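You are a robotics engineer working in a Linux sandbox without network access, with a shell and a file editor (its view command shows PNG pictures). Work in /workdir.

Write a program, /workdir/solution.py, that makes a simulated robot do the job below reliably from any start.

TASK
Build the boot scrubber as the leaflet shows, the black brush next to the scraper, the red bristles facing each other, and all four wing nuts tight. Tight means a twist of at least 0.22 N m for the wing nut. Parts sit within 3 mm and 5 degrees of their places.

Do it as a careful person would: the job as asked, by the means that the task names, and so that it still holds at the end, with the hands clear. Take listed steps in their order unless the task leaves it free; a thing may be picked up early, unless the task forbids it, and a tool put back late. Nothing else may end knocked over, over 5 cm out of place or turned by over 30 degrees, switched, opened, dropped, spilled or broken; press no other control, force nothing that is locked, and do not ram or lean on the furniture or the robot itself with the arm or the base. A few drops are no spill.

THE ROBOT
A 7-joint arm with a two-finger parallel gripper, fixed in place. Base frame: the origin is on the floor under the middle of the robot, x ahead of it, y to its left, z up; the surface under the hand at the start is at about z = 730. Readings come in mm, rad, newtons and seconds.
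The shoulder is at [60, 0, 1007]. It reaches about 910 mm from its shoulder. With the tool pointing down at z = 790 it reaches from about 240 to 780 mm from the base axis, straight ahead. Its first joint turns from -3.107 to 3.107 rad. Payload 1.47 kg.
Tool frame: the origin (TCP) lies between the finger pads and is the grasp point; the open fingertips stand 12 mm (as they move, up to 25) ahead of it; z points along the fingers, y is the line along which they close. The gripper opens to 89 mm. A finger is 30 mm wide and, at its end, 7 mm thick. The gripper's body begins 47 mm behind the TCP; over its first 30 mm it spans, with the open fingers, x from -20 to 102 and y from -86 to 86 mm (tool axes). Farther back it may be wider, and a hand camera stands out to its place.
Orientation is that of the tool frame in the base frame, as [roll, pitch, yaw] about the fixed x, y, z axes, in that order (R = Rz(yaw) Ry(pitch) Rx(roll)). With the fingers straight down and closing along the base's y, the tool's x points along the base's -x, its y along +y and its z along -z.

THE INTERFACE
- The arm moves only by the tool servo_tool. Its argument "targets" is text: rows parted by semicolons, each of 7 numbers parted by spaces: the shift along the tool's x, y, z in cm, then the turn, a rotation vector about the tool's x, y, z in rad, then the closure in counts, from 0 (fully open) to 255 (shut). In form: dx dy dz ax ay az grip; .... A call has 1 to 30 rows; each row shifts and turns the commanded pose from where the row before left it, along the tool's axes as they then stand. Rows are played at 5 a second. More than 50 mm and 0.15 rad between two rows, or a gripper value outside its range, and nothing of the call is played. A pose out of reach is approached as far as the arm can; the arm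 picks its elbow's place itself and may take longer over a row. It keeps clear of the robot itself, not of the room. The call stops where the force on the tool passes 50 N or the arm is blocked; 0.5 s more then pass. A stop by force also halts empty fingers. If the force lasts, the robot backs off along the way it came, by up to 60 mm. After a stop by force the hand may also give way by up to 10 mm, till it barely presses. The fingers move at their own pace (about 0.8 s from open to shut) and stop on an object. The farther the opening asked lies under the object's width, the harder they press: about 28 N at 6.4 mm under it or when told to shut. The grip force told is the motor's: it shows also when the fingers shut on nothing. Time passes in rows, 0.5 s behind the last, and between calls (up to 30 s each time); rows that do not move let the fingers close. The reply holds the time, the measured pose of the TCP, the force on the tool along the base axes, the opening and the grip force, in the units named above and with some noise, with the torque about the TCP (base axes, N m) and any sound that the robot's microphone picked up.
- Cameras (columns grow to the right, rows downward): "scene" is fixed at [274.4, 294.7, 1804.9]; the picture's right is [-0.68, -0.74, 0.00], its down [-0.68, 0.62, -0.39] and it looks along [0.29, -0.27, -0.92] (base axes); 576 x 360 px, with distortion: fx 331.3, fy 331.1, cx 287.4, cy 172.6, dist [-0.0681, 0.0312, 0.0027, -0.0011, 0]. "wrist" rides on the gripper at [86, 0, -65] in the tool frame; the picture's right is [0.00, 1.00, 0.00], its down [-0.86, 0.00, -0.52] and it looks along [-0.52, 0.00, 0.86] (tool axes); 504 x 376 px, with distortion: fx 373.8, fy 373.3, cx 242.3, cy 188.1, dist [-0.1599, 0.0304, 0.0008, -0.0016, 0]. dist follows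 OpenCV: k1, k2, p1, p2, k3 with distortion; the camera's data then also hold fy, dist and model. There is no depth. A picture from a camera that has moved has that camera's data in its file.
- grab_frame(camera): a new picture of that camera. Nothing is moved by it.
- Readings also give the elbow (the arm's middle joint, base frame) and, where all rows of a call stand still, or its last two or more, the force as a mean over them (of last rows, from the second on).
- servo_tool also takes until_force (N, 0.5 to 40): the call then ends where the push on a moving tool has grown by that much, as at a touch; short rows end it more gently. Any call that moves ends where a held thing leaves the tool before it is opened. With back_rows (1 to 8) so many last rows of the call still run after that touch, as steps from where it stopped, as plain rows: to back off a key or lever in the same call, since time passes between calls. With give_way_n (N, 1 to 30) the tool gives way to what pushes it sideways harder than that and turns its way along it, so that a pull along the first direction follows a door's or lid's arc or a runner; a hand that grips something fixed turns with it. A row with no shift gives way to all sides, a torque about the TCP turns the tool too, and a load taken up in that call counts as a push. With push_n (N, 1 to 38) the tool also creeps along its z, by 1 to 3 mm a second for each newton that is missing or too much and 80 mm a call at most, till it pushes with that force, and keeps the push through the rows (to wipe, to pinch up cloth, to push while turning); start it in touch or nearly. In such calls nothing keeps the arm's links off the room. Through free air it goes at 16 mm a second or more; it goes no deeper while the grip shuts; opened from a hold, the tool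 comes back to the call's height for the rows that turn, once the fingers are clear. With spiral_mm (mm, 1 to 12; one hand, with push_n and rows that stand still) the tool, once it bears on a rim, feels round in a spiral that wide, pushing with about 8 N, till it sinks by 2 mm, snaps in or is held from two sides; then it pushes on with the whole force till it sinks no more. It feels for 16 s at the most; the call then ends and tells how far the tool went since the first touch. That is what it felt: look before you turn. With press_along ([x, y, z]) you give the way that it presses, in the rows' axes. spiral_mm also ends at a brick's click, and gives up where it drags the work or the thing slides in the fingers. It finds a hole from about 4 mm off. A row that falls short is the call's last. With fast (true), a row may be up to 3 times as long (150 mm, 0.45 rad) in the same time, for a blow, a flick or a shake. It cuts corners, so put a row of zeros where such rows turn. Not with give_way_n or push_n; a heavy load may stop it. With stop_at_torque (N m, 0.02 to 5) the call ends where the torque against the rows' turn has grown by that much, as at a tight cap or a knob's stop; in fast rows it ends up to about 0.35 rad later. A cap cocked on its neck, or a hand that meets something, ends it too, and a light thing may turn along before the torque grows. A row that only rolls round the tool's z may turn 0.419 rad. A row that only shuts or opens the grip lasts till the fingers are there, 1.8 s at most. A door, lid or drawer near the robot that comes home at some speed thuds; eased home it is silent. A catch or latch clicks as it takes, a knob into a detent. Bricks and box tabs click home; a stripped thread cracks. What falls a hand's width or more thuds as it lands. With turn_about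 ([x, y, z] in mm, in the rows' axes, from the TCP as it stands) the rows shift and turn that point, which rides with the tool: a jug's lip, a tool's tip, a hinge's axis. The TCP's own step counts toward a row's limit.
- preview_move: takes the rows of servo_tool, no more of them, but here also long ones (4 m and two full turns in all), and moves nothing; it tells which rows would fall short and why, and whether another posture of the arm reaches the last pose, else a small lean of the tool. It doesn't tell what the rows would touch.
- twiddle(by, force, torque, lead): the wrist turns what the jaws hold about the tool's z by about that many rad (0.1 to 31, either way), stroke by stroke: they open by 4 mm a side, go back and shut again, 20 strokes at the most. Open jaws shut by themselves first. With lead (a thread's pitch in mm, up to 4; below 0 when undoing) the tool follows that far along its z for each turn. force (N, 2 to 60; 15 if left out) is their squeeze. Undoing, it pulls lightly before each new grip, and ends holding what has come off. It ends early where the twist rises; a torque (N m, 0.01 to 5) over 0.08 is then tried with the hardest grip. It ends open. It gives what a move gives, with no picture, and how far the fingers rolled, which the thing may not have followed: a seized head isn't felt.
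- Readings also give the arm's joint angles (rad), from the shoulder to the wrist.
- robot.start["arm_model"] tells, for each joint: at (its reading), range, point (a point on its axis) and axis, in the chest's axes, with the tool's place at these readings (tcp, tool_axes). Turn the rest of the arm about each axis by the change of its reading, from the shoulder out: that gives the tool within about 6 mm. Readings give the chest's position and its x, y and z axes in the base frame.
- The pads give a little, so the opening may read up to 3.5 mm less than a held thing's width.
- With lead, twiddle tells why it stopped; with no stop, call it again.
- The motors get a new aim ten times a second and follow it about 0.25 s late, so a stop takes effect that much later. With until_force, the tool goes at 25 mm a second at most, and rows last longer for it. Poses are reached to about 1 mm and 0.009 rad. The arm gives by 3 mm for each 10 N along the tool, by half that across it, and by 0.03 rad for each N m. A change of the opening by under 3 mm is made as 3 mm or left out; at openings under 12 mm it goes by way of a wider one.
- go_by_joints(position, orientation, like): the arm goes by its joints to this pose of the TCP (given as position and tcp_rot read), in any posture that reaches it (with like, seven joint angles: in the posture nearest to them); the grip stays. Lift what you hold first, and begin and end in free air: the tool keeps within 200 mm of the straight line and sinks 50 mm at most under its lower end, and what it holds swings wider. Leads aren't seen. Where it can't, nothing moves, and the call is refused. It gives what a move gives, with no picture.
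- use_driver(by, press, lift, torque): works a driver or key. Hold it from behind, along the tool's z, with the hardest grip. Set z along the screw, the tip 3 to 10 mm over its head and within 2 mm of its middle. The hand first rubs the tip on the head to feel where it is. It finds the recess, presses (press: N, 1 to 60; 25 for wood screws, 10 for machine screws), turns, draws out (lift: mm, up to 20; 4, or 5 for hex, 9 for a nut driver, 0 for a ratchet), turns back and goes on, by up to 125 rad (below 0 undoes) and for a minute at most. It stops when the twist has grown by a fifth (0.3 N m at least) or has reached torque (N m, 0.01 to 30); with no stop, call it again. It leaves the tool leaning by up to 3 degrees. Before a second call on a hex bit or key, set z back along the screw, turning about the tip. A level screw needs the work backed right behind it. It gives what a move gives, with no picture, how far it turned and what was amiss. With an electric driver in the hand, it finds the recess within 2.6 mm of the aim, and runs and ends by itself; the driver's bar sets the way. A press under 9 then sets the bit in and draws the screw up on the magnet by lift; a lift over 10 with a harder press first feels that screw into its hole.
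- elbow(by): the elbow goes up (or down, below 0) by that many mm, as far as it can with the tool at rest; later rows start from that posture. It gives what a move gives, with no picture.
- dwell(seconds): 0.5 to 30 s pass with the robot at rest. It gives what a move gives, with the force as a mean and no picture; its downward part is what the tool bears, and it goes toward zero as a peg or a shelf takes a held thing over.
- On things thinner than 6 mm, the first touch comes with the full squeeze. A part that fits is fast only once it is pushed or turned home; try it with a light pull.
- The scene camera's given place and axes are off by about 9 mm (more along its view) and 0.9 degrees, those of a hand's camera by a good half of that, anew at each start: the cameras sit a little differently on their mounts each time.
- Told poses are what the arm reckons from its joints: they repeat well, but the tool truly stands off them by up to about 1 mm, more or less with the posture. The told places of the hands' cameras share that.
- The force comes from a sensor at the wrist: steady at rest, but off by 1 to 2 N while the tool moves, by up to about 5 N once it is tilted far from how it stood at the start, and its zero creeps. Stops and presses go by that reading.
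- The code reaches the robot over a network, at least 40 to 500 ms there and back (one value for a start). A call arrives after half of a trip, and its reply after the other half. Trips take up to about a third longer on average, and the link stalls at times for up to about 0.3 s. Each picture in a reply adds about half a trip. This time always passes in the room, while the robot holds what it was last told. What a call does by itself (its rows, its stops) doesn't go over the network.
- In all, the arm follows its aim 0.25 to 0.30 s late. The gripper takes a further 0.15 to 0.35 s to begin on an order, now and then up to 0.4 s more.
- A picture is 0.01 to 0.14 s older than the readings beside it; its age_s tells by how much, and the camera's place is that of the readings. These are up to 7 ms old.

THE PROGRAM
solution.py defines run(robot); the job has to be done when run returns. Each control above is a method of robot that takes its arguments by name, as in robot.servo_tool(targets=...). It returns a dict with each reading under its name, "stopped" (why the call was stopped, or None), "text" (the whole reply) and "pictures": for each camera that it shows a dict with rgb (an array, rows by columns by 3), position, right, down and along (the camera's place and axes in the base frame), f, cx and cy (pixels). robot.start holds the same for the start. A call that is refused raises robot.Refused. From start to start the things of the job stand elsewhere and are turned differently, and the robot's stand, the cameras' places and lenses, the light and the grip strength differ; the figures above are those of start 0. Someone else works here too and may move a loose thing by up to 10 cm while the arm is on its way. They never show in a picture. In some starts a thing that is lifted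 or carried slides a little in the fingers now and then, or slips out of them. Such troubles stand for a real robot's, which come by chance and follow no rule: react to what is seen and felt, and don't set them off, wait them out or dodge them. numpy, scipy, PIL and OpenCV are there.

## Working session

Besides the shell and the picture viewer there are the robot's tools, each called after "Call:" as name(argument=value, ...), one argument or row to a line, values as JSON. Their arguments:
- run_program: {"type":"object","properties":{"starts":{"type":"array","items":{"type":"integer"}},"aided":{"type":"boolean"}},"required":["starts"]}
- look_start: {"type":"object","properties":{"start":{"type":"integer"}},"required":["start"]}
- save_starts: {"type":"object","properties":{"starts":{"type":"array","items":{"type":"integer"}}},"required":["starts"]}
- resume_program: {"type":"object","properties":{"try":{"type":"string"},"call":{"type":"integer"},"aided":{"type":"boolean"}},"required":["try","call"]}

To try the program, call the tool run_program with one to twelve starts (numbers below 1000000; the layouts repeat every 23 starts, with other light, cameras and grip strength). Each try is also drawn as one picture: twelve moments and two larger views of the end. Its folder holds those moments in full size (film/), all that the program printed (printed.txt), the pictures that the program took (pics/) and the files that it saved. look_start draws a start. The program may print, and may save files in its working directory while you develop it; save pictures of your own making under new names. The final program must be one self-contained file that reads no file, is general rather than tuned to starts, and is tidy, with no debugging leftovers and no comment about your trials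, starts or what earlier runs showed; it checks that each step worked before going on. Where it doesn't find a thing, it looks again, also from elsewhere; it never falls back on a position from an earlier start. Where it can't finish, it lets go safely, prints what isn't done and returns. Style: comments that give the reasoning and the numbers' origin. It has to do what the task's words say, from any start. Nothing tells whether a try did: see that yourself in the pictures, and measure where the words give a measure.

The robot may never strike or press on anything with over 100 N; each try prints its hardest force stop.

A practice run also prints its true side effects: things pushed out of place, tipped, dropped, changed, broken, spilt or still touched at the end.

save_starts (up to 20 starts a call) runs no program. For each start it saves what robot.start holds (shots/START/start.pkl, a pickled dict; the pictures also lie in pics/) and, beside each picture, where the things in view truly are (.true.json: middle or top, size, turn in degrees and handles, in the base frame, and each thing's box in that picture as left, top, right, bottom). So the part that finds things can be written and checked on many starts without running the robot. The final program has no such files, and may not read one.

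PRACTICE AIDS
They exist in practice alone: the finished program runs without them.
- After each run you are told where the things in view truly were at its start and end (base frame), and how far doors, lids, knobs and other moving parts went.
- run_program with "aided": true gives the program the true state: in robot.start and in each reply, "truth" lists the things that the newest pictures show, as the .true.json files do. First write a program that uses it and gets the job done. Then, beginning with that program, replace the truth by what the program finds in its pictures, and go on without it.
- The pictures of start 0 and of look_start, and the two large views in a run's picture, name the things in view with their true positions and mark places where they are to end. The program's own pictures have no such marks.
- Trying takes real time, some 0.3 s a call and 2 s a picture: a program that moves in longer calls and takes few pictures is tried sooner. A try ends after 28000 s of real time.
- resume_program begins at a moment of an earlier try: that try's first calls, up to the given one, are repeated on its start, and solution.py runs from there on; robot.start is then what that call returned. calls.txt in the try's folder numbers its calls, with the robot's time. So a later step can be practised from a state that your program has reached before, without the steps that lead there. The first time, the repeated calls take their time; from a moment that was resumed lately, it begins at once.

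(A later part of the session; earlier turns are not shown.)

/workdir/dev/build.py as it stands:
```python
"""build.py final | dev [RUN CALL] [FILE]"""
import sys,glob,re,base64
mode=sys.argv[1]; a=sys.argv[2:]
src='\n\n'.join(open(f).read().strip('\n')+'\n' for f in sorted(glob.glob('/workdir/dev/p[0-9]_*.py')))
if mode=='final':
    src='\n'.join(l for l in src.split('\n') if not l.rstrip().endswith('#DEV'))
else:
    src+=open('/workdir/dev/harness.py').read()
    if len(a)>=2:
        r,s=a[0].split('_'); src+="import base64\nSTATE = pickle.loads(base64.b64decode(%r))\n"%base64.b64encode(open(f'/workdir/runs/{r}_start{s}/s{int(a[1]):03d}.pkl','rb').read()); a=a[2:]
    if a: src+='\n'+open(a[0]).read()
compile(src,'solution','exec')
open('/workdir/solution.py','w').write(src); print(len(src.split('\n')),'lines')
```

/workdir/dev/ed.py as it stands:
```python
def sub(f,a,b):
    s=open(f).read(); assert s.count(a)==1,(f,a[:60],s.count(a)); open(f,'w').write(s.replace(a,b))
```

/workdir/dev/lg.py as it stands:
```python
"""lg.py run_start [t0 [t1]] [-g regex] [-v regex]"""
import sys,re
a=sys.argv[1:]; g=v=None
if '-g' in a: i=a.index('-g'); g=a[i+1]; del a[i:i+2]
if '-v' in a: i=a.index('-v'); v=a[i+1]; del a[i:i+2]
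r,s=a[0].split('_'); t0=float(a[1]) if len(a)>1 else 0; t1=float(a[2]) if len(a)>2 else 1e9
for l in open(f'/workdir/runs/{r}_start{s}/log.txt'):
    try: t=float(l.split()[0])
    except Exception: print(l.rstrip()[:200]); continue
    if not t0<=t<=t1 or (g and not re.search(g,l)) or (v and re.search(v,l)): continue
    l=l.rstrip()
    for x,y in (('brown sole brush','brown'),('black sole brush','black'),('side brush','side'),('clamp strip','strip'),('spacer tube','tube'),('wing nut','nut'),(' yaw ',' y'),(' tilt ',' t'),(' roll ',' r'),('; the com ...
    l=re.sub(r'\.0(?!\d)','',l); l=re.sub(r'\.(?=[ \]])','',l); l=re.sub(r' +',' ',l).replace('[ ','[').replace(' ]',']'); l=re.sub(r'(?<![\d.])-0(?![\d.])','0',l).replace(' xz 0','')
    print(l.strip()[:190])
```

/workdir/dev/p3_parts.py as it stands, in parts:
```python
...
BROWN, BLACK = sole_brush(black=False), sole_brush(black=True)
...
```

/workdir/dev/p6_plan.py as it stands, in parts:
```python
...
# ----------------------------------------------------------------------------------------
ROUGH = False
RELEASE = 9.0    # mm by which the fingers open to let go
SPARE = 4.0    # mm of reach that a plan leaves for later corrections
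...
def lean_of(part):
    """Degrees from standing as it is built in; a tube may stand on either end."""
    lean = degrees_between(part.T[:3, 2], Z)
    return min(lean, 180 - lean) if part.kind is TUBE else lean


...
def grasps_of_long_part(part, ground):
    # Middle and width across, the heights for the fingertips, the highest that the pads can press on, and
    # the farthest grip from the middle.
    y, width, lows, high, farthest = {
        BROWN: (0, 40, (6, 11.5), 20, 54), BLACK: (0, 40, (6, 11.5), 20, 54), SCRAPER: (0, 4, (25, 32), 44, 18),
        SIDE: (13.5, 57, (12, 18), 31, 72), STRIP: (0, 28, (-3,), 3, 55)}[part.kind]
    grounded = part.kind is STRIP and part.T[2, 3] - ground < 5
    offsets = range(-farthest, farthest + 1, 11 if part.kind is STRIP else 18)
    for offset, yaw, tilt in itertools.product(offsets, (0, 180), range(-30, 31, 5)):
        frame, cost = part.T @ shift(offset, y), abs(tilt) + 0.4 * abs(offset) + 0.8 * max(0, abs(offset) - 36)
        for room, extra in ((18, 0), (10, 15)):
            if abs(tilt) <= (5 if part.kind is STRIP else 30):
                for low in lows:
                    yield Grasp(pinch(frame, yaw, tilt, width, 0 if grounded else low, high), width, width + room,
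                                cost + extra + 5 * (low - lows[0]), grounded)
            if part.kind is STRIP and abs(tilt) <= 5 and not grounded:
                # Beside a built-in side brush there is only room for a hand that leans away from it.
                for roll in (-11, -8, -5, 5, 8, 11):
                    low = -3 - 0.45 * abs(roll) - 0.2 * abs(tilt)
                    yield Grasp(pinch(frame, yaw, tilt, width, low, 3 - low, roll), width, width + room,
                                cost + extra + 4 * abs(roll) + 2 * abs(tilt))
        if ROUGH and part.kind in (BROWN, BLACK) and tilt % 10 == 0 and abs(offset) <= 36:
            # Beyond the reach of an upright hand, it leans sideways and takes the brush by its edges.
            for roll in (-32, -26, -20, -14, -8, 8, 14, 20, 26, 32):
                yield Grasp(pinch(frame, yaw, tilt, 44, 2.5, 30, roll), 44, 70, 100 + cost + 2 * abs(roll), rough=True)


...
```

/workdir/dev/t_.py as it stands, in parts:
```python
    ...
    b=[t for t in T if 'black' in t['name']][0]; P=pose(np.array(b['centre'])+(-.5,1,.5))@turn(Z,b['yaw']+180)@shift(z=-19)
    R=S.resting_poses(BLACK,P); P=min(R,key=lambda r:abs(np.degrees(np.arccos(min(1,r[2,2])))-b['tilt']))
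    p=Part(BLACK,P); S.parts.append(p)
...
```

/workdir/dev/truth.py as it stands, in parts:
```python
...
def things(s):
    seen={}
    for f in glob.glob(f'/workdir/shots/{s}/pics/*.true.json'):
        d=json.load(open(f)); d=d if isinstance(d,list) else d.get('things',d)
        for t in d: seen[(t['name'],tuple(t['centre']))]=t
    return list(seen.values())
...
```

```bash
cd /workdir/dev; python3 - <<'E'
from ed import sub
sub('p6_plan.py','ROUGH = False\n','')
sub('p6_plan.py','if ROUGH and part.kind in (BROWN, BLACK) and tilt % 10 == 0 and abs(offset) <= 36:','if part.kind in (BROWN, BLACK) and lean_of(part) < 5 and tilt % 10 == 0 and abs(offset) <= 36:')
E
cat ed.py; cat dv.py; cat truth.py; python3 build.py dev; python3 t_.py
```

```text
def sub(f,a,b):
    s=open(f).read(); assert s.count(a)==1,(f,a[:60],s.count(a)); open(f,'w').write(s.replace(a,b))
import glob
for _f in sorted(glob.glob('/workdir/dev/p[1-9]_*.py')): exec(compile(open(_f).read(),_f,'exec'))
import pickle,glob,re
np.set_printoptions(precision=2,suppress=True,linewidth=200)
MT=pickle.load(open('/workdir/dev/mounts.pkl','rb'))
def ld(run,n):
    f=glob.glob(f'/workdir/runs/{run}*')[0] if '_' not in run else f'/workdir/runs/{run}'
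    d=pickle.load(open(f'{f}/{n}.pkl','rb')); m,bal,B=MT[f[-7:]]; v=View(d['pictures']['wrist'],d['pose'][2],m,bal); v.d=d; v.B=B@shift(z=5); return v
def fingers(w):
    t=23.63-55+np.sqrt(55**2-(w/2-8.92)**2); h=w/2
    return [b for s in(-1,1) for b in (box((-13.8,13.8),(s*h,s*(h+2)),(t-.6,t-42)),box((-15,15),(s*(h+2),s*(h+8)),(t,t-46)),box((-13,13),(s*(h+8),s*(h+14)),(t-15,t-70)))]
def dimfit(items,shape,D,free,reaches=(8,5,3,2,2),prior=np.ones(6)*1e-2,spacing=1.5):
    """items: [pose, views]; shape(D)-> list of (material,[corner arrays])"""
    for reach in reaches:
        C=[]
        for i,(T,V) in enumerate(items):
            for v in V:
                bl=[(f,v.tool) for f in fingers(v.opening)]
                for gi,(mat,cs) in enumerate(shape(D)):
                    sol=[Solid(c,spacing) for c in cs]; ids,P,N=outline(v,sol,T,bl)
                    if len(P)==0: continue
                    E,st=find_edges(v,mat,v.project(carry(T,P)),N,reach); k=st>(.12 if mat in('light','shade') else .35)
                    if k.sum()<3: continue
                    ids=ids[k]; n0=np.cumsum([0]+[len(q.corners) for q in sol])
                    C.append((i,v,gi,np.array([n0[a]+sol[a].ends[0][b] for a,b in ids]),np.array([n0[a]+sol[a].ends[1][b] for a,b in ids]),np.array([sol[a].ends[2][b] for a,b in ids]),N[k],E[k]))
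        nf=len(free) if reach<=5 else 0; z0=np.r_[[D[k] for k in free[:nf]],np.zeros(6*len(items))]
        def res(z):
            S=[np.vstack(cs) for m,cs in shape(dict(D,**dict(zip(free,z[:nf]))))]; Ts=[nudged(it[0],z[nf+6*i:nf+6*i+6]*[1,1,1,.03,.03,.03]) for i,it in enumerate(items)]
            return np.concatenate([((v.project(carry(Ts[i],S[g][a]+f*(S[g][b]-S[g][a])))-E)*N).sum(1) for i,v,g,a,b,f,N,E in C]+[(z[:nf]-z0[:nf])*.3,z[nf:]*np.tile(prior,len(items))])
        r=least_squares(res,z0,loss='cauchy',f_scale=reach/5,max_nfev=15); z=r.x; D.update(zip(free,z[:nf]))
        for i,it in enumerate(items): it[0]=nudged(it[0],z[nf+6*i:nf+6*i+6]*[1,1,1,.03,.03,.03])
    print({k:round(float(v),2) for k,v in D.items()},'med',np.median(abs(r.fun)))
    for T,V in items: print('  ',T[:3,3],'x',T[:3,0],'z',T[:3,2])
def crop(v,T,groups,size=300,r=None,gam=.7):
    pts=np.vstack([v.project(carry(T,s.corners)) for g in groups for s in g]); lo,hi=pts.min(0).clip(0,v.size),pts.max(0).clip(0,v.size); c=(lo+hi)/2; r=r or (hi-lo).max()/2+8; sc=size/2/r
    M=np.array([[sc,0,-sc*(c[0]-r)],[0,sc,-sc*(c[1]-r)]]); im=cv2.warpAffine(v.rgb,M,(size,size),flags=cv2.INTER_CUBIC); im=(255*(im.clip(0,255)/255.)**gam).astype(np.uint8)
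    for g in groups:
        _,P,_=outline(v,g,T)
        if len(P):
            for u in v.project(carry(T,P))*sc+M[:,2]: cv2.circle(im,tuple(map(int,u*16)),14,(255,0,255),-1,cv2.LINE_AA,4)
    return im
def sheet(ims,nc=6):
    ims=list(ims)
    while len(ims)%nc: ims.append(ims[0]*0)
    cv2.imwrite('/workdir/pics/t.png',np.vstack([np.hstack(ims[i:i+nc]) for i in range(0,len(ims),nc)])[:,:,::-1])
def show(items,shape,D,size=300):
    G=[[Solid(c,1.5) for c in cs] for m,cs in shape(D)]
    return [crop(v,T,G,size) for T,V in items for v in V]
def B3(xs,ys,zs): return np.array(list(itertools.product(xs,ys,zs)),float)
def CY(r,zs,x=0,y=0): return np.array([p for z in zs for p in ring(r,z,x,y)])
def ortho(v,T,xs,ys,z,s=10,grid=5,gam=.6,norm=True):
    """top view in frame T at height z; x to the right, y up"""
    gx=np.arange(xs[0],xs[1],1/s); gy=np.arange(ys[1],ys[0],-1/s); P=np.stack([*np.meshgrid(gx,gy),np.full((len(gy),len(gx)),float(z))],-1)
    u=np.float32(v.project(carry(T,P))); im=cv2.remap(v.rgb,u[...,0],u[...,1],cv2.INTER_CUBIC).clip(0,255)
    if norm: im=im*255/max(60,np.percentile(im,99))
    im=np.ascontiguousarray((255*(im.clip(0,255)/255)**gam).astype(np.uint8))
    for x in np.arange(np.ceil(xs[0]/grid)*grid,xs[1],grid):
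        for y in np.arange(np.ceil(ys[0]/grid)*grid,ys[1],grid): cv2.circle(im,(int((x-xs[0])*s),int((ys[1]-y)*s)),1,(255,255,0),-1)
        if x%(2*grid)==0: cv2.putText(im,'%d'%x,(int((x-xs[0])*s)-8,10),0,.35,(255,0,0),1)
    for y in np.arange(np.ceil(ys[0]/grid/2)*grid*2,ys[1],grid*2): cv2.putText(im,'%d'%y,(0,int((ys[1]-y)*s)+3),0,.35,(255,0,0),1)
    return im
def draw(v,parts,sc=1,gam=.75,blk=True):
    im=cv2.resize((255*(v.rgb.clip(0,255)/255)**gam).astype(np.uint8),None,fx=sc,fy=sc,interpolation=cv2.INTER_CUBIC)
    for p in parts:
        for f in (p.kind.features_in_hand if getattr(p,'held',0) else p.kind.features):
            P,_=outline(v,f,p.T,finger_bodies(v.tool,v.opening) if blk else ())
            if len(P):
                for u in (v.project(carry(p.T,P))+.5)*sc-.5: cv2.circle(im,tuple(map(int,u*16)),10,(255,0,255),-1,cv2.LINE_AA,4)
    return im
def desc(p):
    t=np.degrees(np.arccos(np.clip(p.T[2,2],-1,1)))
    return f"{p.kind.name} {p.middle.round(1)} yaw {heading(p.T):.0f} tilt {t:.0f} xz {np.degrees(np.arcsin(p.T[2,0])):.0f} v {getattr(p,'value',0):.2f}"
KN={k.name:k for k in KINDS}
def lv(run,n):
    f=f'/workdir/runs/{run}'; d=pickle.load(open(f'{f}/v{n:03d}.pkl','rb'))
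    try: m,bal,B=pickle.load(open(f'{f}/calibration.pkl','rb'))
    except Exception: m,bal,B=d['mount'],d['balance'],None
    v=View(d['picture'],d['opening'],m,bal); v.truth=d['truth']; v.B=B; v.n=n; v.parts=[]
    try:
        for name,T,held in pickle.load(open(f'{f}/n{n:03d}.pkl','rb')):
            p=Part(KN[name],T); p.held=held; v.parts.append(p)
    except FileNotFoundError: pass
    return v
def lab(im,t): im=np.ascontiguousarray(im); cv2.putText(im,str(t),(4,14),0,.5,(255,255,0),1,cv2.LINE_AA); return im
import json,glob,numpy as np
def things(s):
    seen={}
    for f in glob.glob(f'/workdir/shots/{s}/pics/*.true.json'):
        d=json.load(open(f)); d=d if isinstance(d,list) else d.get('things',d)
        for t in d: seen[(t['name'],tuple(t['centre']))]=t
    return list(seen.values())
if __name__=='__main__':
  for s in range(23):
    T=things(s); b=[t for t in T if 'black' in t['name']][0]; x,y,_=b['centre']; az=np.degrees(np.arctan2(y,x-60))
    print(s,'black r %.0f yaw %s rel-radial %.0f'%(np.hypot(x-60,y),b['yaw'],(b['yaw']-az+90)%180-90),'| side',[(round(np.hypot(t['centre'][0]-60,t['centre'][1])),t['yaw']) for t in T if 'side' in t['name']],'| brown',[(round(np.hypot(t['centre'][0]-60,t['centre'][1])),t['yaw']) for t in T if 'brown' in t['name']],'| tubes lying',sum(t['tilt']>45 for t in T if 'tube' in t['name']),'| nut tilt',[t['tilt'] for t in T if 'nut' in t['name']])
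1986 lines
0  [ 801.5 -285.   760.5] yaw -148 tilt 0 xz 0 yaw 32 tilt 30 roll 0 66 False
1  [ 777.5 -358.   760.5] yaw 90 tilt 0 xz 0 yaw 87 tilt -9 roll 20 150 False
2  [ 777.5 -258.   760.5] yaw 90 tilt 0 xz 0 yaw 90 tilt 0 roll 14 128 False
3  [ 777.5 -408.   760.5] yaw 90 tilt 0 xz 0 yaw 83 tilt -19 roll 20 167 False
4  [ 777.5 -408.   760.5] yaw 90 tilt 0 xz 0 yaw 83 tilt -19 roll 20 167 False
5  [ 788.5 -337.   760.5] yaw 62 tilt 0 xz 0 yaw 62 tilt 0 roll 26 152 False
6  [ 778.5 -392.   760.5] yaw 93 tilt 0 xz 0 yaw 86 tilt -19 roll 20 160 False
7  [ 819.5 -225.   759.6] yaw -47 tilt 11 xz -7 yaw -42 tilt 22 roll 8 44 False
8  [ 830.5 -183.   755.7] yaw 87 tilt 23 xz 0 SHOVE yaw 177 tilt -35 roll 0 [ 871. -185.  779.] 50 [-78.   4.   0.] 2.1s
8  [ 760.6 -179.4  760.5] yaw 87 tilt 0 xz 0 yaw -93 tilt 20 roll 0 27 True
9  [ 798.5 -346.   760.5] yaw -127 tilt 0 xz 0 yaw 53 tilt 0 roll 26 152 False
10  [ 789.5 -348.   760.5] yaw -116 tilt 0 xz 0 yaw 64 tilt 0 roll 26 152 False
11  [ 777.5 -308.   760.5] yaw 90 tilt 0 xz 0 yaw 88 tilt -10 roll 14 138 False
12 NO PLAN black sole brush [ 811.5 -342.   749.5] yaw 91 tilt 0 xz 0 v 0.00
13  [ 763.5 -348.   760.5] yaw 95 tilt 0 xz 0 yaw -88 tilt 20 roll -8 143 False
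14  [ 777.5 -258.   760.5] yaw 90 tilt 0 xz 0 yaw 90 tilt 0 roll 14 128 False
15  [ 800.5 -342.   760.5] yaw 178 tilt 0 xz 0 yaw -2 tilt 20 roll 0 34 True
16  [ 783.5 -337.   760.5] yaw -62 tilt 0 xz 0 yaw -62 tilt 30 roll 0 30 True
17  [ 785.5 -340.   760.5] yaw 120 tilt 0 xz 0 yaw -60 tilt 30 roll 0 30 True
18  [ 777.5 -358.   760.5] yaw 90 tilt 0 xz 0 yaw 87 tilt -9 roll 20 150 False
19  [ 777.5 -358.   760.5] yaw 90 tilt 0 xz 0 yaw 87 tilt -9 roll 20 150 False
20  [ 777.5 -308.   760.5] yaw 90 tilt 0 xz 0 yaw 88 tilt -10 roll 14 138 False
21  [ 777.5 -308.   760.5] yaw 90 tilt 0 xz 0 yaw 88 tilt -10 roll 14 138 False
22  [ 786.5 -328.   760.5] yaw -87 tilt 0 xz 0 yaw -90 tilt 9 roll -20 150 False
```

```bash
cd /workdir/dev; sed -i "s/-b\['tilt'\]))$/-b['tilt'])+abs(carry(r,BLACK.middle)[2]-b['centre'][2]))/" t_.py; sed -i 's/for s in range(23):/for s in map(int,sys.argv[1:]):/' t_.py; python3 t_.py 12 6 7; python3 - <<'E'
from truth import things
for s in (12,6,7,8,9):
    print(s,[t for t in things(s) if 'black' in t['name']][0])
E
```

```text
12  [ 811.5 -342.   760.5] yaw 91 tilt 0 xz 0 yaw 87 tilt -9 roll 26 169 False
6  [ 778.5 -392.   760.5] yaw 93 tilt 0 xz 0 yaw 86 tilt -19 roll 20 160 False
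7  [ 819.5 -225.   759.6] yaw -47 tilt 11 xz -7 yaw -42 tilt 22 roll 8 44 False
12 {'name': 'black sole brush', 'centre': [812.0, -343.0, 760.0], 'size': [120.0, 40.0, 38.0], 'yaw': -89.0, 'tilt': 0, 'foot_top_z': [741.0, 779.0], 'box': [403, 189, 447, 220]}
6 {'name': 'black sole brush', 'centre': [779.0, -393.0, 760.0], 'size': [120.0, 40.0, 38.0], 'yaw': -87.0, 'tilt': 0, 'foot_top_z': [741.0, 779.0], 'box': [428, 211, 493, 255]}
7 {'name': 'black sole brush', 'centre': [820.0, -226.0, 759.0], 'size': [120.0, 40.0, 38.0], 'yaw': 134.0, 'tilt': 11, 'foot_top_z': [730.0, 788.0], 'box': [423, 197, 486, 231]}
8 {'name': 'black sole brush', 'centre': [831.0, -184.0, 755.0], 'size': [120.0, 40.0, 38.0], 'yaw': -93.0, 'tilt': 24, 'foot_top_z': [730.0, 781.0], 'box': [420, 205, 478, 250]}
9 {'name': 'black sole brush', 'centre': [799.0, -347.0, 760.0], 'size': [120.0, 40.0, 38.0], 'yaw': 53.0, 'tilt': 0, 'foot_top_z': [741.0, 779.0], 'box': [438, 221, 462, 277]}
```

Call:
run_program(
  starts=[8,12,6,9],
  aided=true,
)

```text
start 8: the program ran to its end; ended at 336 s after 164 calls; force stops 0; side effects: none; picture: runs/016_start8/film.png
truly, at the start (base frame, mm): black sole brush middle [831.0, -184.0, 755.0], turned -93.0 degrees; brown sole brush middle [706.0, -159.0, 760.0], turned -90.0 degrees; brown sole brush middle [634.0, -159.0, 760.0], turned -90.0 degrees; mud scraper middle [573.0, -159.0, 766.0], turned -90.0 degrees; side brush middle [698.0, 487.0, 758.0], turned -90.0 degrees; clamp strip middle [698.0, 313.0, 751.0], turned -90.0 degrees; side brush middle [659.0, 398.0, 758.0], turned -101.0 degrees; clamp strip middle [698.0, -31.0, 751.0], turned -90.0 degrees; spacer tube middle [574.0, 471.0, 759.0], turned 12.0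 degrees; spacer tube middle [468.0, 500.0, 739.0], turned 100.0 degrees; spacer tube middle [466.0, 232.0, 739.0], turned 92.0 degrees; spacer tube middle [494.0, 300.0, 759.0], turned 146.0 degrees; wing nut middle [473.0, 3.0, 738.0], turned 120.0 degrees; wing nut middle [544.0, -49.0, 749.0], turned -20.0 degrees; wing nut middle [484.0, -165.0, 740.0], turned -81.0 degrees; wing nut middle [475.0, -212.0, 738.0], turned -14.0 degrees
truly, at the end (base frame, mm): black sole brush middle [851.0, -185.0, 750.0], turned -90.0 degrees; brown sole brush middle [747.0, 141.0, 767.0], turned 90.0 degrees; brown sole brush middle [685.0, 141.0, 767.0], turned 90.0 degrees; mud scraper middle [573.0, -159.0, 766.0], turned -90.0 degrees; side brush middle [698.0, 487.0, 758.0], turned -90.0 degrees; clamp strip middle [698.0, 313.0, 751.0], turned -90.0 degrees; side brush middle [659.0, 398.0, 758.0], turned -101.0 degrees; clamp strip middle [698.0, -31.0, 751.0], turned -90.0 degrees; spacer tube middle [574.0, 471.0, 759.0], turned 12.0 degrees; spacer tube middle [468.0, 500.0, 739.0], turned 100.0 degrees; spacer tube middle [466.0, 232.0, 739.0], turned 92.0 degrees; spacer tube middle [494.0, 300.0, 759.0], turned 146.0 degrees; wing nut middle [473.0, 3.0, 738.0], turned 120.0 degrees; wing nut middle [544.0, -49.0, 749.0], turned -20.0 degrees; wing nut middle [484.0, -165.0, 740.0], turned -81.0 degrees; wing nut middle [475.0, -212.0, 738.0], turned -14.0 degrees
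Not finished: a black sole brush could not be built in. Not built in: 1 x black sole brush, 1 x scraper, 4 x spacer tube, 2 x side brush, 2 x clamp strip, 4 x wing nut.

start 12: the program ran to its end; ended at 1167 s after 559 calls; force stops 0; side effects: none; picture: runs/016_start12/film.png
truly, at the start (base frame, mm): black sole brush middle [812.0, -343.0, 760.0], turned -89.0 degrees; brown sole brush middle [706.0, -359.0, 760.0], turned -90.0 degrees; brown sole brush middle [634.0, -359.0, 760.0], turned -90.0 degrees; mud scraper middle [573.0, -359.0, 766.0], turned -90.0 degrees; side brush middle [707.0, 313.0, 758.0], turned -97.0 degrees; clamp strip middle [698.0, 113.0, 751.0], turned -90.0 degrees; side brush middle [698.0, 196.0, 758.0], turned -90.0 degrees; clamp strip middle [698.0, -231.0, 751.0], turned -90.0 degrees; spacer tube middle [565.0, 287.0, 759.0], turned 103.0 degrees; spacer tube middle [557.0, 355.0, 739.0], turned 10.0 degrees; spacer tube middle [530.0, 54.0, 759.0], turned -34.0 degrees; spacer tube middle [512.0, -8.0, 759.0], turned -122.0 degrees; wing nut middle [507.0, -137.0, 749.0], turned 141.0 degrees; wing nut middle [444.0, -218.0, 738.0], turned 61.0 degrees; wing nut middle [518.0, -350.0, 751.0], turned -90.0 degrees; wing nut middle [482.0, -396.0, 739.0], turned -173.0 degrees
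truly, at the end (base frame, mm): black sole brush middle [622.0, -59.0, 767.0], turned -90.0 degrees; brown sole brush middle [746.0, -59.0, 767.0], turned -90.0 degrees; brown sole brush middle [684.0, -59.0, 767.0], turned -90.0 degrees; mud scraper middle [573.0, -59.0, 773.0], turned -90.0 degrees; side brush middle [684.0, -138.0, 801.0], turned 90.0 degrees; clamp strip middle [684.0, 33.0, 819.0], turned 90.0 degrees; side brush middle [684.0, 19.0, 801.0], turned -90.0 degrees; clamp strip middle [684.0, -152.0, 820.0], turned -90.0 degrees; spacer tube middle [615.0, -152.0, 766.0], turned 48.0 degrees; spacer tube middle [751.0, -151.0, 766.0], turned 1.0 degrees; wing nut middle [751.0, 33.0, 831.0], turned 140.0 degrees; wing nut middle [615.0, 33.0, 831.0], turned 141.0 degrees; wing nut middle [615.0, -151.0, 832.0], turned -106.0 degrees; wing nut middle [751.0, -151.0, 832.0], turned 33.0 degrees; scrubber base middle [671.0, -59.0, 788.0], turned -90.0 degrees; boot scrubber job board middle [653.0, -59.0, 742.0], turned -90.0 degrees
The boot scrubber is built, and its four wing nuts are tight.

start 6: the program ran to its end; ended at 1353 s after 658 calls; force stops 0; side effects: none; picture: runs/016_start6/film.png
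truly, at the start (base frame, mm): black sole brush middle [779.0, -393.0, 760.0], turned -87.0 degrees; brown sole brush middle [706.0, -359.0, 760.0], turned -90.0 degrees; brown sole brush middle [634.0, -359.0, 760.0], turned -90.0 degrees; mud scraper middle [573.0, -359.0, 766.0], turned -90.0 degrees; side brush middle [698.0, 288.0, 758.0], turned -90.0 degrees; clamp strip middle [698.0, 113.0, 751.0], turned -90.0 degrees; side brush middle [698.0, 196.0, 758.0], turned -90.0 degrees; clamp strip middle [698.0, -231.0, 751.0], turned -90.0 degrees; spacer tube middle [546.0, 257.0, 759.0], turned -147.0 degrees; spacer tube middle [466.0, 264.0, 739.0], turned 75.0 degrees; spacer tube middle [483.0, -14.0, 748.0], turned 45.0 degrees; spacer tube middle [456.0, 85.0, 748.0], turned 48.0 degrees; wing nut middle [472.0, -199.0, 738.0], turned -180.0 degrees; wing nut middle [458.0, -316.0, 738.0], turned 80.0 degrees; wing nut middle [466.0, -359.0, 738.0], turned 1.0 degrees; wing nut middle [518.0, -418.0, 751.0], turned -90.0 degrees
truly, at the end (base frame, mm): black sole brush middle [623.0, -59.0, 767.0], turned -90.0 degrees; brown sole brush middle [747.0, -59.0, 767.0], turned -90.0 degrees; brown sole brush middle [685.0, -59.0, 767.0], turned -90.0 degrees; mud scraper middle [575.0, -59.0, 773.0], turned -90.0 degrees; side brush middle [686.0, -138.0, 801.0], turned 90.0 degrees; clamp strip middle [685.0, 34.0, 819.0], turned -90.0 degrees; side brush middle [686.0, 19.0, 801.0], turned -90.0 degrees; clamp strip middle [686.0, -151.0, 819.0], turned 90.0 degrees; spacer tube middle [753.0, 33.0, 766.0], turned -178.0 degrees; spacer tube middle [753.0, -150.0, 766.0], turned -52.0 degrees; spacer tube middle [617.0, -151.0, 766.0], turned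 35.0 degrees; spacer tube middle [617.0, 33.0, 766.0], turned 64.0 degrees; wing nut middle [617.0, 33.0, 831.0], turned 140.0 degrees; wing nut middle [753.0, 33.0, 831.0], turned 138.0 degrees; wing nut middle [753.0, -151.0, 831.0], turned -25.0 degrees; wing nut middle [617.0, -151.0, 831.0], turned -54.0 degrees
The boot scrubber is built, and its four wing nuts are tight.

start 9: the program ran to its end; ended at 1631 s after 675 calls; force stops 1, the hardest at 50 N; side effects: none; picture: runs/016_start9/film.png
truly, at the start (base frame, mm): black sole brush middle [799.0, -347.0, 760.0], turned 53.0 degrees; brown sole brush middle [706.0, -309.0, 760.0], turned -90.0 degrees; brown sole brush middle [634.0, -309.0, 760.0], turned -90.0 degrees; mud scraper middle [573.0, -309.0, 766.0], turned -90.0 degrees; side brush middle [698.0, 338.0, 758.0], turned -90.0 degrees; clamp strip middle [698.0, 163.0, 751.0], turned -90.0 degrees; side brush middle [698.0, 246.0, 758.0], turned -90.0 degrees; clamp strip middle [698.0, -181.0, 751.0], turned -90.0 degrees; spacer tube middle [511.0, 332.0, 759.0], turned 81.0 degrees; spacer tube middle [573.0, 410.0, 739.0], turned 169.0 degrees; spacer tube middle [460.0, 258.0, 748.0], turned -136.0 degrees; spacer tube middle [459.0, 127.0, 748.0], turned -85.0 degrees; wing nut middle [434.0, -181.0, 738.0], turned -173.0 degrees; wing nut middle [470.0, -266.0, 738.0], turned 124.0 degrees; wing nut middle [433.0, -337.0, 738.0], turned -35.0 degrees; wing nut middle [518.0, -368.0, 751.0], turned -90.0 degrees
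truly, at the end (base frame, mm): black sole brush middle [622.0, -9.0, 767.0], turned 89.0 degrees; brown sole brush middle [746.0, -10.0, 767.0], turned -90.0 degrees; brown sole brush middle [684.0, -9.0, 767.0], turned -90.0 degrees; mud scraper middle [574.0, -9.0, 773.0], turned -90.0 degrees; side brush middle [684.0, -88.0, 801.0], turned 90.0 degrees; clamp strip middle [685.0, 83.0, 819.0], turned -90.0 degrees; side brush middle [685.0, 69.0, 801.0], turned -90.0 degrees; clamp strip middle [684.0, -102.0, 819.0], turned -90.0 degrees; spacer tube middle [752.0, 82.0, 766.0], turned 52.0 degrees; spacer tube middle [751.0, -101.0, 766.0], turned -115.0 degrees; spacer tube middle [616.0, -101.0, 766.0], turned -178.0 degrees; spacer tube middle [617.0, 83.0, 766.0], turned -113.0 degrees; wing nut middle [615.0, -101.0, 831.0], turned 125.0 degrees; wing nut middle [751.0, -102.0, 831.0], turned 19.0 degrees; wing nut middle [753.0, 82.0, 831.0], turned 139.0 degrees; wing nut middle [617.0, 83.0, 831.0], turned -89.0 degrees
The boot scrubber is built, and its four wing nuts are tight.
```

```bash
cd /workdir/dev; python3 lg.py 016_8 | tail -42 | cut -c1-210
```

```text
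166.5 seen 23 black [830.1 -184.3 756.1] y87 t23 0.63 | [831 -184 755] y-93 t24
177.2 seen 24 black [831.3 -181.3 757.7] y88 t53 0.65 | [831 -184 755] y-93 t24
177.2 TROUBLE the hand cannot get at it
182.1 fetch black [831.3 -181.3 757.7] y88 t53 call 86
188.5 seen 26 black [830.8 -183 756.2] y88 t23 0.8 | [831 -184 755] y-93 t24
198.2 seen 27 black [830.9 -183.1 756.4] y87 t23 0.64 | [831 -184 755] y-93 t24
198.2 TROUBLE the hand cannot get at it
204.4 fetch black [839.4 -181.5 755.2] y94 t16 xz 3 call 96
213.5 seen 29 black [830.9 -183.3 756.4] y88 t24 0.82 | [831 -184 755] y-93 t24
218.9 seen 30 black [830.6 -183.3 756.1] y88 t23 0.7 | [831 -184 755] y-93 t24
229.6 seen 31 black [831.9 -181.2 756.6] y86 t18 xz -1 0.61 | [831 -184 755] y-93 t24
234.8 shove y176 t-40 r0 [875.5 -184.4 780.1] 50.53 [-102.7 7.4 0]
241.6 jam [852.4 -182.5 782.8] [2.6 -0.2 1.3]
244 jam [849.3 -182.7 786.2] [2.3 0.3 1.8]
246.7 jam [843 -182 791.1] [1.4 -0.1 1.4]
249.3 jam [838.3 -182 796.7] [2 0.1 0.9]
252 jam [832.3 -181.4 801.1] [1.3 -0.5 1.1]
255 fetch black [796.6 -178.7 760.7] y86 t0 call 122
260.2 seen 32 black [825 -183.8 760.6] y90 t19 0.88 | [826 -184 756] y-90 t29
267.1 seen 33 black [826 -183.7 757.1] y90 t27 0.79 | [826 -184 756] y-90 t29
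267.1 shove y180 t-35 r0 [870.5 -183.9 777.1] 50.03 [-78 0.4 0]
276.1 jam [855.5 -183.8 777.7] [0.2 0.2 -0.3]
278.7 jam [851.6 -183.5 781.7] [1.8 0.4 0.7]
281.2 jam [846.9 -183.2 784.6] [0.6 0.2 0]
283.7 jam [843.9 -183.7 788.5] [2.2 -0.8 0.7]
286.1 jam [840.2 -183.9 793.4] [2.3 -0.2 1.6]
289.3 fetch black [803.6 -183.6 760.7] y90 t0 call 141
300.2 not confirmed 35 black [803.6 -183.6 760.7] y90 t0 0.08 | [851 -185 750] y-90 t98
300.2 TROUBLE it is not where it was
304.9 found black [850.4 -183.6 750.2] y90 t0 0.76 | [851 -185 750] y-90 t98
304.9 fetch black [850.4 -183.6 750.2] y90 t0 call 150
304.9 TROUBLE the hand cannot get at it
304.9 fetch black [850.4 -183.6 750.2] y90 t0 call 150
314 seen 39 black [850.9 -184.2 749.7] y90 t0 0.66 | [851 -185 750] y-90 t98
314 TROUBLE the hand cannot get at it
314 fetch black [850.9 -184.2 749.7] y90 t0 call 154
322.6 seen 41 black [849.8 -184.6 749.7] y90 t0 0.64 | [851 -185 750] y-90 t98
322.6 TROUBLE the hand cannot get at it
322.6 fetch black [849.8 -184.6 749.7] y90 t0 call 159
331.3 seen 43 black [849.5 -184.9 749.6] y90 t0 0.65 | [851 -185 750] y-90 t98
331.3 TROUBLE the hand cannot get at it
331.3 end 464.85
```

```bash
cd /workdir/dev; for s in 12 6 9; do echo == $s; python3 lg.py 016_$s -g 'TROUBLE|SOUND|touch at|spiral|DOUBT|base checked|NOT TIGHT|not confirmed|refused|shove|jam|end ' | cut -c1-200; done
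```

```text
== 12
62.1 touch at -3.36 f [-0.3 -0.3 -0.8] t [3 0 -1]
79.6 spiral to [-1.7 1.2 4.1] way 10.06 None
98.2 base checked 0.94 [-1.8 -0.6 0 0.1 0 0.1]
621.7 swing refused [447.6 -160.7 968.1] y-22 t15 r0 [-0.96 0.13 -0.04 2.3 1.17 1.58 -2.47] [-0.39 -0.34 0 2.47 0 0.76 -0.01]
794.8 not confirmed 63 nut [448.1 -96.8 743.8] y-21 t167 xz -13 0.44 | [448 -99 740] y160 t0
794.8 TROUBLE it is not where it was
810.9 in hand 66 DOUBT [0 0 0] [0.33 36 0.34] w 3.6 nut [749.4 34.8 871.5] y-180 t0 | [749 33 872] y-180 t0
942.7 in hand 69 DOUBT [0 0 0] [0.24 104 0.24] w 13.2 nut [448.7 -277.3 868.9] y145 t88 xz -19 | [452 -274 870] y-175 t90
1006.4 in hand 76 DOUBT [0 0 0] [0.34 42 0.39] w 3.6 nut [743.4 -147.4 871.9] y-60 t0 | [744 -149 872] y120 t0
1164.1 end 1921.26
== 6
183.1 not confirmed 20 tube [457.8 84.7 748.6] y-1 t0 0.5 | [434 30 748] y48 t0
183.1 TROUBLE it is not where it was
384.9 TROUBLE the hand cannot get at it
597.1 in hand 55 DOUBT [0 0 0] [0.22 104 0.32] w 15.2 nut [449.8 -140.1 869.1] y160 t90 xz -17 | [452 -135 868] y-170 t91
842 touch at -1.38 f [0.6 -0.7 -0.4] t [-1 7 0]
859.7 spiral to [0.2 -0.3 0.1] way 7.02 None
1010.5 NOT TIGHT z 0
1012 TROUBLE the nut did not get tight
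1024.7 base checked 0.87 [-0.3 0.1 0 0 0 0.1]
1063.4 in hand 77 DOUBT [0 0 0] [0.21 120 0.47] w 18.9 nut [450 -260 868.8] y141 t92 | [446 -260 869] y-51 t90
1090.5 swing refused [439.7 -188 970.6] y39 t75 r0 [-0.63 -0.02 0.01 2.06 0 1.09 1.85] [-1.03 0.01 0 2.42 1.3 1.46 -2.44]
1090.5 SOUND ['heard: thud']
1092.3 TROUBLE a move was stopped (the held thing left the tool)
1158.3 touch at -0.85 f [-0.3 -0.5 0.3] t [-1 2 0]
1173.2 spiral to [-0.5 0.1 -0.2] way 6.97 row 2: it sank and bears again or is held from two sides
1292.4 base checked 0.89 [-0.3 -0.2 0 0 0 0.1]
1350.7 end 2401.48
== 9
103.2 touch at -1.04 f [0.7 -0.5 0.7] t [12 7 -1]
114.1 spiral to [0.1 -1.5 5.4] way 10.01 row 2: it sank and bears again or is held from two sides
136.9 base checked 0.94 [-0.1 -0.1 0 0 0 0]
187.8 touch at -0.92 f [0.7 -0.5 0] t [7 9 0]
205.7 spiral to [-0.8 -4.5 3.5] way 10.09 row 2: it sank and bears again or is held from two sides
215.6 touch at -1.1 f [0.5 -0.1 -0.1] t [4 2 -1]
223 spiral to [-1.2 -5 3.7] way 10.09 row 2: it sank and bears again or is held from two sides
232.5 touch at -1.52 f [0.6 -0.2 0.2] t [5 5 0]
246.7 spiral to [-0.9 -4.3 3.7] way 10.09 row 2: it sank and bears again or is held from two sides
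269.1 base checked 0.94 [-0.2 0 0 0 0 0]
420.3 swing refused [445.8 270.6 932.2] y79 t70 r0 [0.64 0.47 -0.05 1.59 0.35 0.86 2.15] [0.24 -0.04 0 2.54 1.7 1.04 -2.46]
576 touch at -1.07 f [-0.2 -0.5 -0.4] t [3 -7 0]
584.9 touch at -1.07 f [1 -0.6 0.7] t [6 20 1]
594 touch at -0.71 f [0.5 -0.1 0.4] t [-1 10 1]
627.1 base checked 0.9 [-0.2 0.1 0 0 0 0]
650.1 touch at -2.49 f [-1 -0.2 -1.7] t [4 13 0]
659.3 touch at -1.74 f [-1.2 -0.3 0.1] t [4 18 0]
668.5 touch at -1.02 f [0.9 -0.3 0.7] t [4 19 -1]
700.7 base checked 0.9 [-0.2 0 0 0 0 0]
715.5 TROUBLE the fingers closed to 0 mm
780.8 touch at -1.23 f [0.1 -0.4 -0.1] t [3 9 1]
798.8 spiral to [-0.7 -0.2 0] way 6.98 None
925.4 NOT TIGHT z 0
927.8 TROUBLE the nut did not get tight
940.3 base checked 0.9 [-1.3 -1 0 0 0 -0.4]
1176.6 swing refused [442.5 -139.9 970.5] y54 t74 r0 [-0.48 -0.16 0.02 2.22 0 1.08 2.8] [-0.94 0.05 0 2.36 1.18 1.55 -2.45]
1381.1 swing refused [439.3 -237.6 970.7] y34 t75 r0 [-0.68 0.12 -0.08 1.9 0.01 1.13 1.42] [-1.09 0.08 0 2.33 1.3 1.45 -2.41]
1406.4 not confirmed 94 nut [450.3 -230.1 740.8] y-55 t0 0.44 | [446 -230 740] y123 t0
1406.4 TROUBLE it is not where it was
1627.5 end 2804.26
```

```bash
cd /workdir/dev; python3 lg.py 016_9 60 720 | cut -c1-190
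```

```text
68 lowered [0 0 5.7] drop 3.47 f [0.6 -0.9 -0.5]
76.3 pressed 0 0.83 f [0.1 -0.3 0.3]
76.3 fetch brown [708.1 -304.9 760.4] y90 t0 call 32
84.2 seen 11 brown [707.5 -311.2 760.5] y89 t0 0.66 | [706 -309 760] y-90 t0
86.8 plan final y-91 t0 r0 w 40 58 cost 14.4 -> [748.8 -9.9 748.5] y-90 t0 r0
92.3 grip 40 off [-0.1 0.1 0.9] f [0.7 -0.4 0]
96.3 in hand 12 [0 0 0] [0 0] w 40 brown [748.3 -10.2 881] y90 t0 | [747 -8 881] y-90 t0
103.2 touch at -1.04 f [0.7 -0.5 0.7] t [12 7 -1]
114.1 spiral to [0.1 -1.5 5.4] way 10.01 row 2: it sank and bears again or is held from two sides
114.1 lowered [0.1 -1.5 5.4] drop 4.9 f [0 -0.3 1.3] stopped
122.5 pressed 0 0.85 f [0.2 0.2 0.1]
136.9 base checked 0.94 [-0.1 -0.1 0 0 0 0]
136.9 fetch black [800.7 -348.2 760.7] y53 t0 call 57
142.1 seen 16 black [799.7 -348.3 760.5] y53 t0 0.96 | [799 -347 760] y53 t0
142.1 plan stage y-127 t0 r-26 w 44 70 cost 159.2 rough -> [404.9 -90.3 730.5] y-7 t0 r-26
149.7 grip 42.1 off [-0.6 -4.4 -5.4] f [-0.6 -0.7 6.7]
155.4 in hand 17 [0.1 0 0] [0.75 78] w 34.1 black [404.7 -90 880.4] y173 t0 | [402 -89 876] y173 t13
160.1 put down dz 7.97 True
163.6 fetch black [404.9 -90.3 757.4] y173 t0 call 69
167.9 seen 18 black [410 -89.4 749.7] y172 t0 0.89 | [404 -88 749] y172 t0
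170.7 plan final y-8 t-10 r0 w 40 58 cost 24.4 -> [624.8 -10 748.4] y-90 t-10 r0
176.1 grip 40 off [-0.4 0.1 -0.4] f [0.8 -0.2 -0.2]
181.1 in hand 19 [0 0 0] [0 0] w 40 black [624.8 -10 880.7] y90 t0 | [624 -4 880] y90 t1
187.8 touch at -0.92 f [0.7 -0.5 0] t [7 9 0]
205.7 spiral to [-0.8 -4.5 3.5] way 10.09 row 2: it sank and bears again or is held from two sides
208.8 in hand 20 [0 0 0] [0 0] w 40 black [624.8 -10.5 881.1] y90 t0 | [624 -4 882] y90 t1
215.6 touch at -1.1 f [0.5 -0.1 -0.1] t [4 2 -1]
223 spiral to [-1.2 -5 3.7] way 10.09 row 2: it sank and bears again or is held from two sides
226.1 in hand 21 [0 0 0] [0 0] w 40 black [625.6 -9.8 879.7] y90 t0 | [624 -3 881] y91 t1
232.5 touch at -1.52 f [0.6 -0.2 0.2] t [5 5 0]
246.7 spiral to [-0.9 -4.3 3.7] way 10.09 row 2: it sank and bears again or is held from two sides
246.7 lowered [-0.9 -4.3 3.7] drop 15.23 f [3.2 0.5 -0.5] stopped
255 pressed 0 0.85 f [0.4 -0.4 0.6]
269.1 base checked 0.94 [-0.2 0 0 0 0 0]
269.1 fetch scraper [574.4 -309.1 765.4] y90 t0 call 107
275 seen 25 scraper [574.2 -310 764.8] y90 t0 0.97 | [573 -309 766] y-90 t0
275 plan final y-90 t0 r0 w 4 22 cost 0 -> [576.8 -10.1 748.4] y-90 t0 r0
280.6 grip 3.9 off [-0.1 -0.2 0] f [0.7 -0.3 0.1]
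284.4 in hand 26 [0.2 0.1 -0.1] [0.88 132] w 3.9 scraper [576.2 -10.4 884.9] y90 t0 | [575 -9 886] y-90 t0
293.6 lowered [-0.4 -0.1 1.4] drop 0 f [0.3 -0.3 -1.9]
301.3 pressed 0 0.82 f [-0.3 -0.5 3.4]
301.3 fetch tube [460.8 125.8 748.6] y4 t0 call 123
306 seen 27 tube [460.6 126.2 748.5] y-2 t0 1 | [459 127 748] y-85 t0
311 seen 28 tube [460.7 126.2 748.3] y5 t0 1 | [459 127 748] y-85 t0
311 plan final y15 t0 r0 w 20 38 cost 0 -> [618.7 82 748.4] y10 t0 r0
316.4 grip 19.5 off [-0.2 -0.3 -0.5] f [0.5 -0.7 0.7]
320.5 in hand 29 [-0.1 0.1 -0.1] [0.94 62] w 19.5 tube [618.9 82.1 879.8] y0 t0 | [617 83 880] y-90 t0
329.1 lowered [1.2 -0.4 70.6] drop 0.74 f [0 -0.8 0] stopped
331.9 seated? (30 (0.6825569272041321 112) array([-0.2 0.2 0]))
331.9 fetch tube [461.7 257.2 748.5] y-2 t0 call 141
335.1 seen 31 tube [462.1 257.5 748.5] y-3 t0 1 | [460 258 748] y-136 t0
339.9 seen 32 tube [462.2 257.3 748.4] y3 t0 1 | [460 258 748] y-136 t0
339.9 plan final y30 t0 r0 w 20 38 cost 0 -> [618.9 -102 748.5] y-18 t0 r0
345.2 grip 19.2 off [-0.1 -0.2 0] f [0.2 -0.6 0.2]
350.2 in hand 33 [-0.3 0.1 -0.1] [0.92 56] w 19.2 tube [618.7 -99.5 879.5] y-45 t0 | [617 -98 879] y177 t0
362.1 lowered [0.5 -0.1 4.6] drop 2.62 f [0.2 -0.1 -0.2]
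365.5 seated? (34 (0.8293121457099915 112) array([0.2 -0.3 -0.1]))
365.5 fetch tube [512.7 331.2 759.5] y2 t0 call 158
368.4 seen 35 tube [513 331.3 759.5] y1 t0 0.93 | [511 332 759] y81 t0
376.6 seen 36 tube [512.8 331.5 759.4] y0 t0 0.96 | [511 332 759] y81 t0
376.6 plan final y30 t10 r0 w 20 38 cost 10 -> [754.7 82.1 748.5] y0 t10 r0
382.1 grip 20 off [0 0.1 0.1] f [0.2 -0.2 -0.3]
386.1 in hand 37 [-0.3 0.1 -0.1] [0.67 74] w 20 tube [754.5 82.1 879.8] y-30 t0 | [753 83 880] y51 t0
397.5 lowered [-0.9 -0.5 1.5] drop 0 f [0 -0.6 -0.1]
401 seated? (38 (0.6498417258262634 112) array([0 -0.7 0]))
401 fetch tube [574.8 409.3 740.4] y-11 t90 xz -1 call 175
403.8 seen 39 tube [575 409.6 740.4] y169 t90 xz 2 0.99 | [573 410 739] y169 t90
412.4 seen 40 tube [574.7 409.5 740.2] y169 t90 xz 6 0.84 | [573 410 739] y169 t90
412.4 plan stage y-101 t-20 r0 w 20 38 cost 2 -> [449.5 289.8 766.5] y79 t70 r0
417.8 grip 18.5 off [0.5 0.2 -0.4] f [0.2 -0.2 0.2]
420.3 swing refused [445.8 270.6 932.2] y79 t70 r0 [0.64 0.47 -0.05 1.59 0.35 0.86 2.15] [0.24 -0.04 0 2.54 1.7 1.04 -2.46]
429.4 in hand 41 [0.3 0.1 0.1] [0.75 48] w 18.5 tube [449.6 290.1 925] y-17 t180 | [448 291 924] y-79 t180
437.1 put down dz -0.05 True
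440.5 fetch tube [449.8 289.6 748.5] y-17 t180 call 193
446.7 seen 42 tube [450.3 290.1 748.5] y-3 t0 1 | [448 291 748] y-79 t180
452.8 seen 43 tube [450.1 290.2 748.4] y2 t0 1 | [448 291 748] y-79 t180
452.8 plan final y30 t10 r0 w 20 38 cost 10 -> [754.9 -101.9 748.6] y-2 t10 r0
458.3 grip 18.7 off [-0.2 -0.1 -0.1] f [-0.3 -0.2 0.4]
462.8 in hand 44 [-0.3 0 -0.1] [0.6 56] w 18.7 tube [755 -101.8 879.4] y-30 t0 | [754 -100 879] y-112 t180
474.3 lowered [-0.4 0 1.2] drop 0 f [-0.3 -0.1 0.2]
477.9 seated? (45 (0.8052880167961121 112) array([-0.6 0 0]))
477.9 fetch side [699.8 244.1 758.8] y180 t0 call 211
484.9 seen 46 side [700.1 244.3 758.6] y-180 t0 0.78 | [698 246 758] y-90 t0
484.9 plan final y0 t0 r0 w 57 75 cost 0 -> [686.7 82.1 784.4] y0 t0 r0
491.7 grip 56.7 off [0.6 0.3 -0.4] f [0.3 -0.4 2.2]
495.6 in hand 47 [0 -0.1 0] [0.98 52] w 56.7 side [686.5 68.3 878.4] y-180 t0 | [685 70 878] y-90 t1
505.4 lowered [0 0 1.4] drop 0 f [0.2 -0.1 -1.4]
513.9 pressed 0 1.16 f [0.2 0.3 0.7]
513.9 fetch side [699.9 335.6 758.6] y-179 t0 call 227
522.4 seen 48 side [699.1 336.4 758.8] y180 t0 0.77 | [698 338 758] y-90 t0
522.4 plan final y180 t-5 r0 w 57 75 cost 5 -> [686.9 -101.9 784.5] y0 t-5 r0
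529 grip 56.7 off [-0.2 0.1 -0.1] f [-0.4 -0.5 0.6]
535 in hand 49 [-0.4 0.4 -0.2] [1 52] w 56.7 side [686.7 -89.3 877.5] y0 t0 | [685 -88 878] y90 t0
545 lowered [0.1 -0.1 1.1] drop 0 f [0.5 0 -1.6]
553.1 pressed 0 0.73 f [0.3 -0.2 1]
553.1 fetch strip [700.1 161.9 752.6] y0 t0 call 244
559.4 seen 50 strip [699.1 162 751.7] y0 t0 0.85 | [698 163 751] y-90 t0
559.4 plan final y0 t0 r8 w 28 46 cost 32 -> [686.7 82.1 818.4] y0 t0 r8
566 grip 28.1 off [0.6 -0.2 -0.1] f [0.2 -0.2 0.2]
569.7 in hand 51 [-0.5 0.4 -0.2] [0.87 202] w 28.1 strip [686.7 82.3 870.1] y0 t0 | [686 83 871] y-90 t4
576 touch at -1.07 f [-0.2 -0.5 -0.4] t [3 -7 0]
578.8 in hand 52 [-0.2 0.3 -0.2] [0.88 200] w 28.1 strip [686.4 82.4 869.6] y0 t0 | [686 83 870] y-90 t4
584.9 touch at -1.07 f [1 -0.6 0.7] t [6 20 1]
587.6 in hand 53 [-0.1 0.2 -0.2] [0.85 200] w 28.1 strip [687.3 82.7 869.9] y0 t0 | [687 84 871] y-90 t4
594 touch at -0.71 f [0.5 -0.1 0.4] t [-1 10 1]
596.7 in hand 54 [-0.1 0.1 -0.1] [0.79 200] w 28.1 strip [687.5 83.1 869.9] y0 t0 | [687 84 871] y-90 t4
604.4 lowered [0.8 0.8 4.3] drop 3.64 f [0.1 -0.4 -1.2]
612.4 pressed 0 0.05 f [-0.2 -0.3 1.5]
627.1 base checked 0.9 [-0.2 0.1 0 0 0 0]
627.1 fetch strip [699.6 -182.3 752.7] y0 t0 call 286
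634 seen 58 strip [698.6 -182.1 751.4] y0 t0 0.8 | [698 -181 751] y-90 t0
634 plan final y0 t0 r-8 w 28 46 cost 32 -> [686.9 -101.9 818.5] y0 t0 r-8
640.1 grip 28.1 off [-0.2 -0.4 -0.1] f [0.3 -0.1 -0.1]
643.7 in hand 59 [-0.4 0.4 -0.4] [0.68 202] w 28.1 strip [686.1 -101.8 870] y0 t0 | [686 -100 870] y-90 t4
650.1 touch at -2.49 f [-1 -0.2 -1.7] t [4 13 0]
652.6 in hand 60 [-0.1 0.2 -0.1] [0.67 204] w 28.1 strip [686.6 -101.5 871.5] y0 t0 | [686 -100 872] y-90 t4
659.3 touch at -1.74 f [-1.2 -0.3 0.1] t [4 18 0]
662 in hand 61 [-0.1 0.1 0] [0.67 204] w 28.1 strip [687.1 -101.6 870.9] y0 t0 | [687 -100 872] y-90 t4
668.5 touch at -1.02 f [0.9 -0.3 0.7] t [4 19 -1]
671.1 in hand 62 [0.1 0.1 0.1] [0.67 206] w 28.1 strip [687.9 -102.4 870] y0 t0 | [688 -101 871] y-90 t4
678.7 lowered [0.4 -1.1 5.1] drop 3.93 f [0.8 -0.2 -0.8]
686.9 pressed 0 -0.13 f [0.1 0 1.5]
700.7 base checked 0.9 [-0.2 0 0 0 0 0]
700.7 fetch nut [519.9 -368.6 751.8] y90 t0 call 327
704.8 seen 66 nut [519.1 -368.8 751.8] y-90 t0 0.95 | [518 -368 751] y-90 t0
710.2 seen 67 nut [519.1 -368.8 751.8] y-90 t0 0.52 | [549 -314 751] y-97 t0
710.2 plan final y-90 t0 r0 w 3 18 cost 0 -> [618.9 -102 828.5] y-15 t0 r0
715.5 grip 0 off [0.8 -0.2 0.6] f [0.5 -0.2 -0.4]
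715.5 TROUBLE the fingers closed to 0 mm
719 fetch nut [435.3 -181.6 738.7] y-171 t88 xz 7 call 336
```

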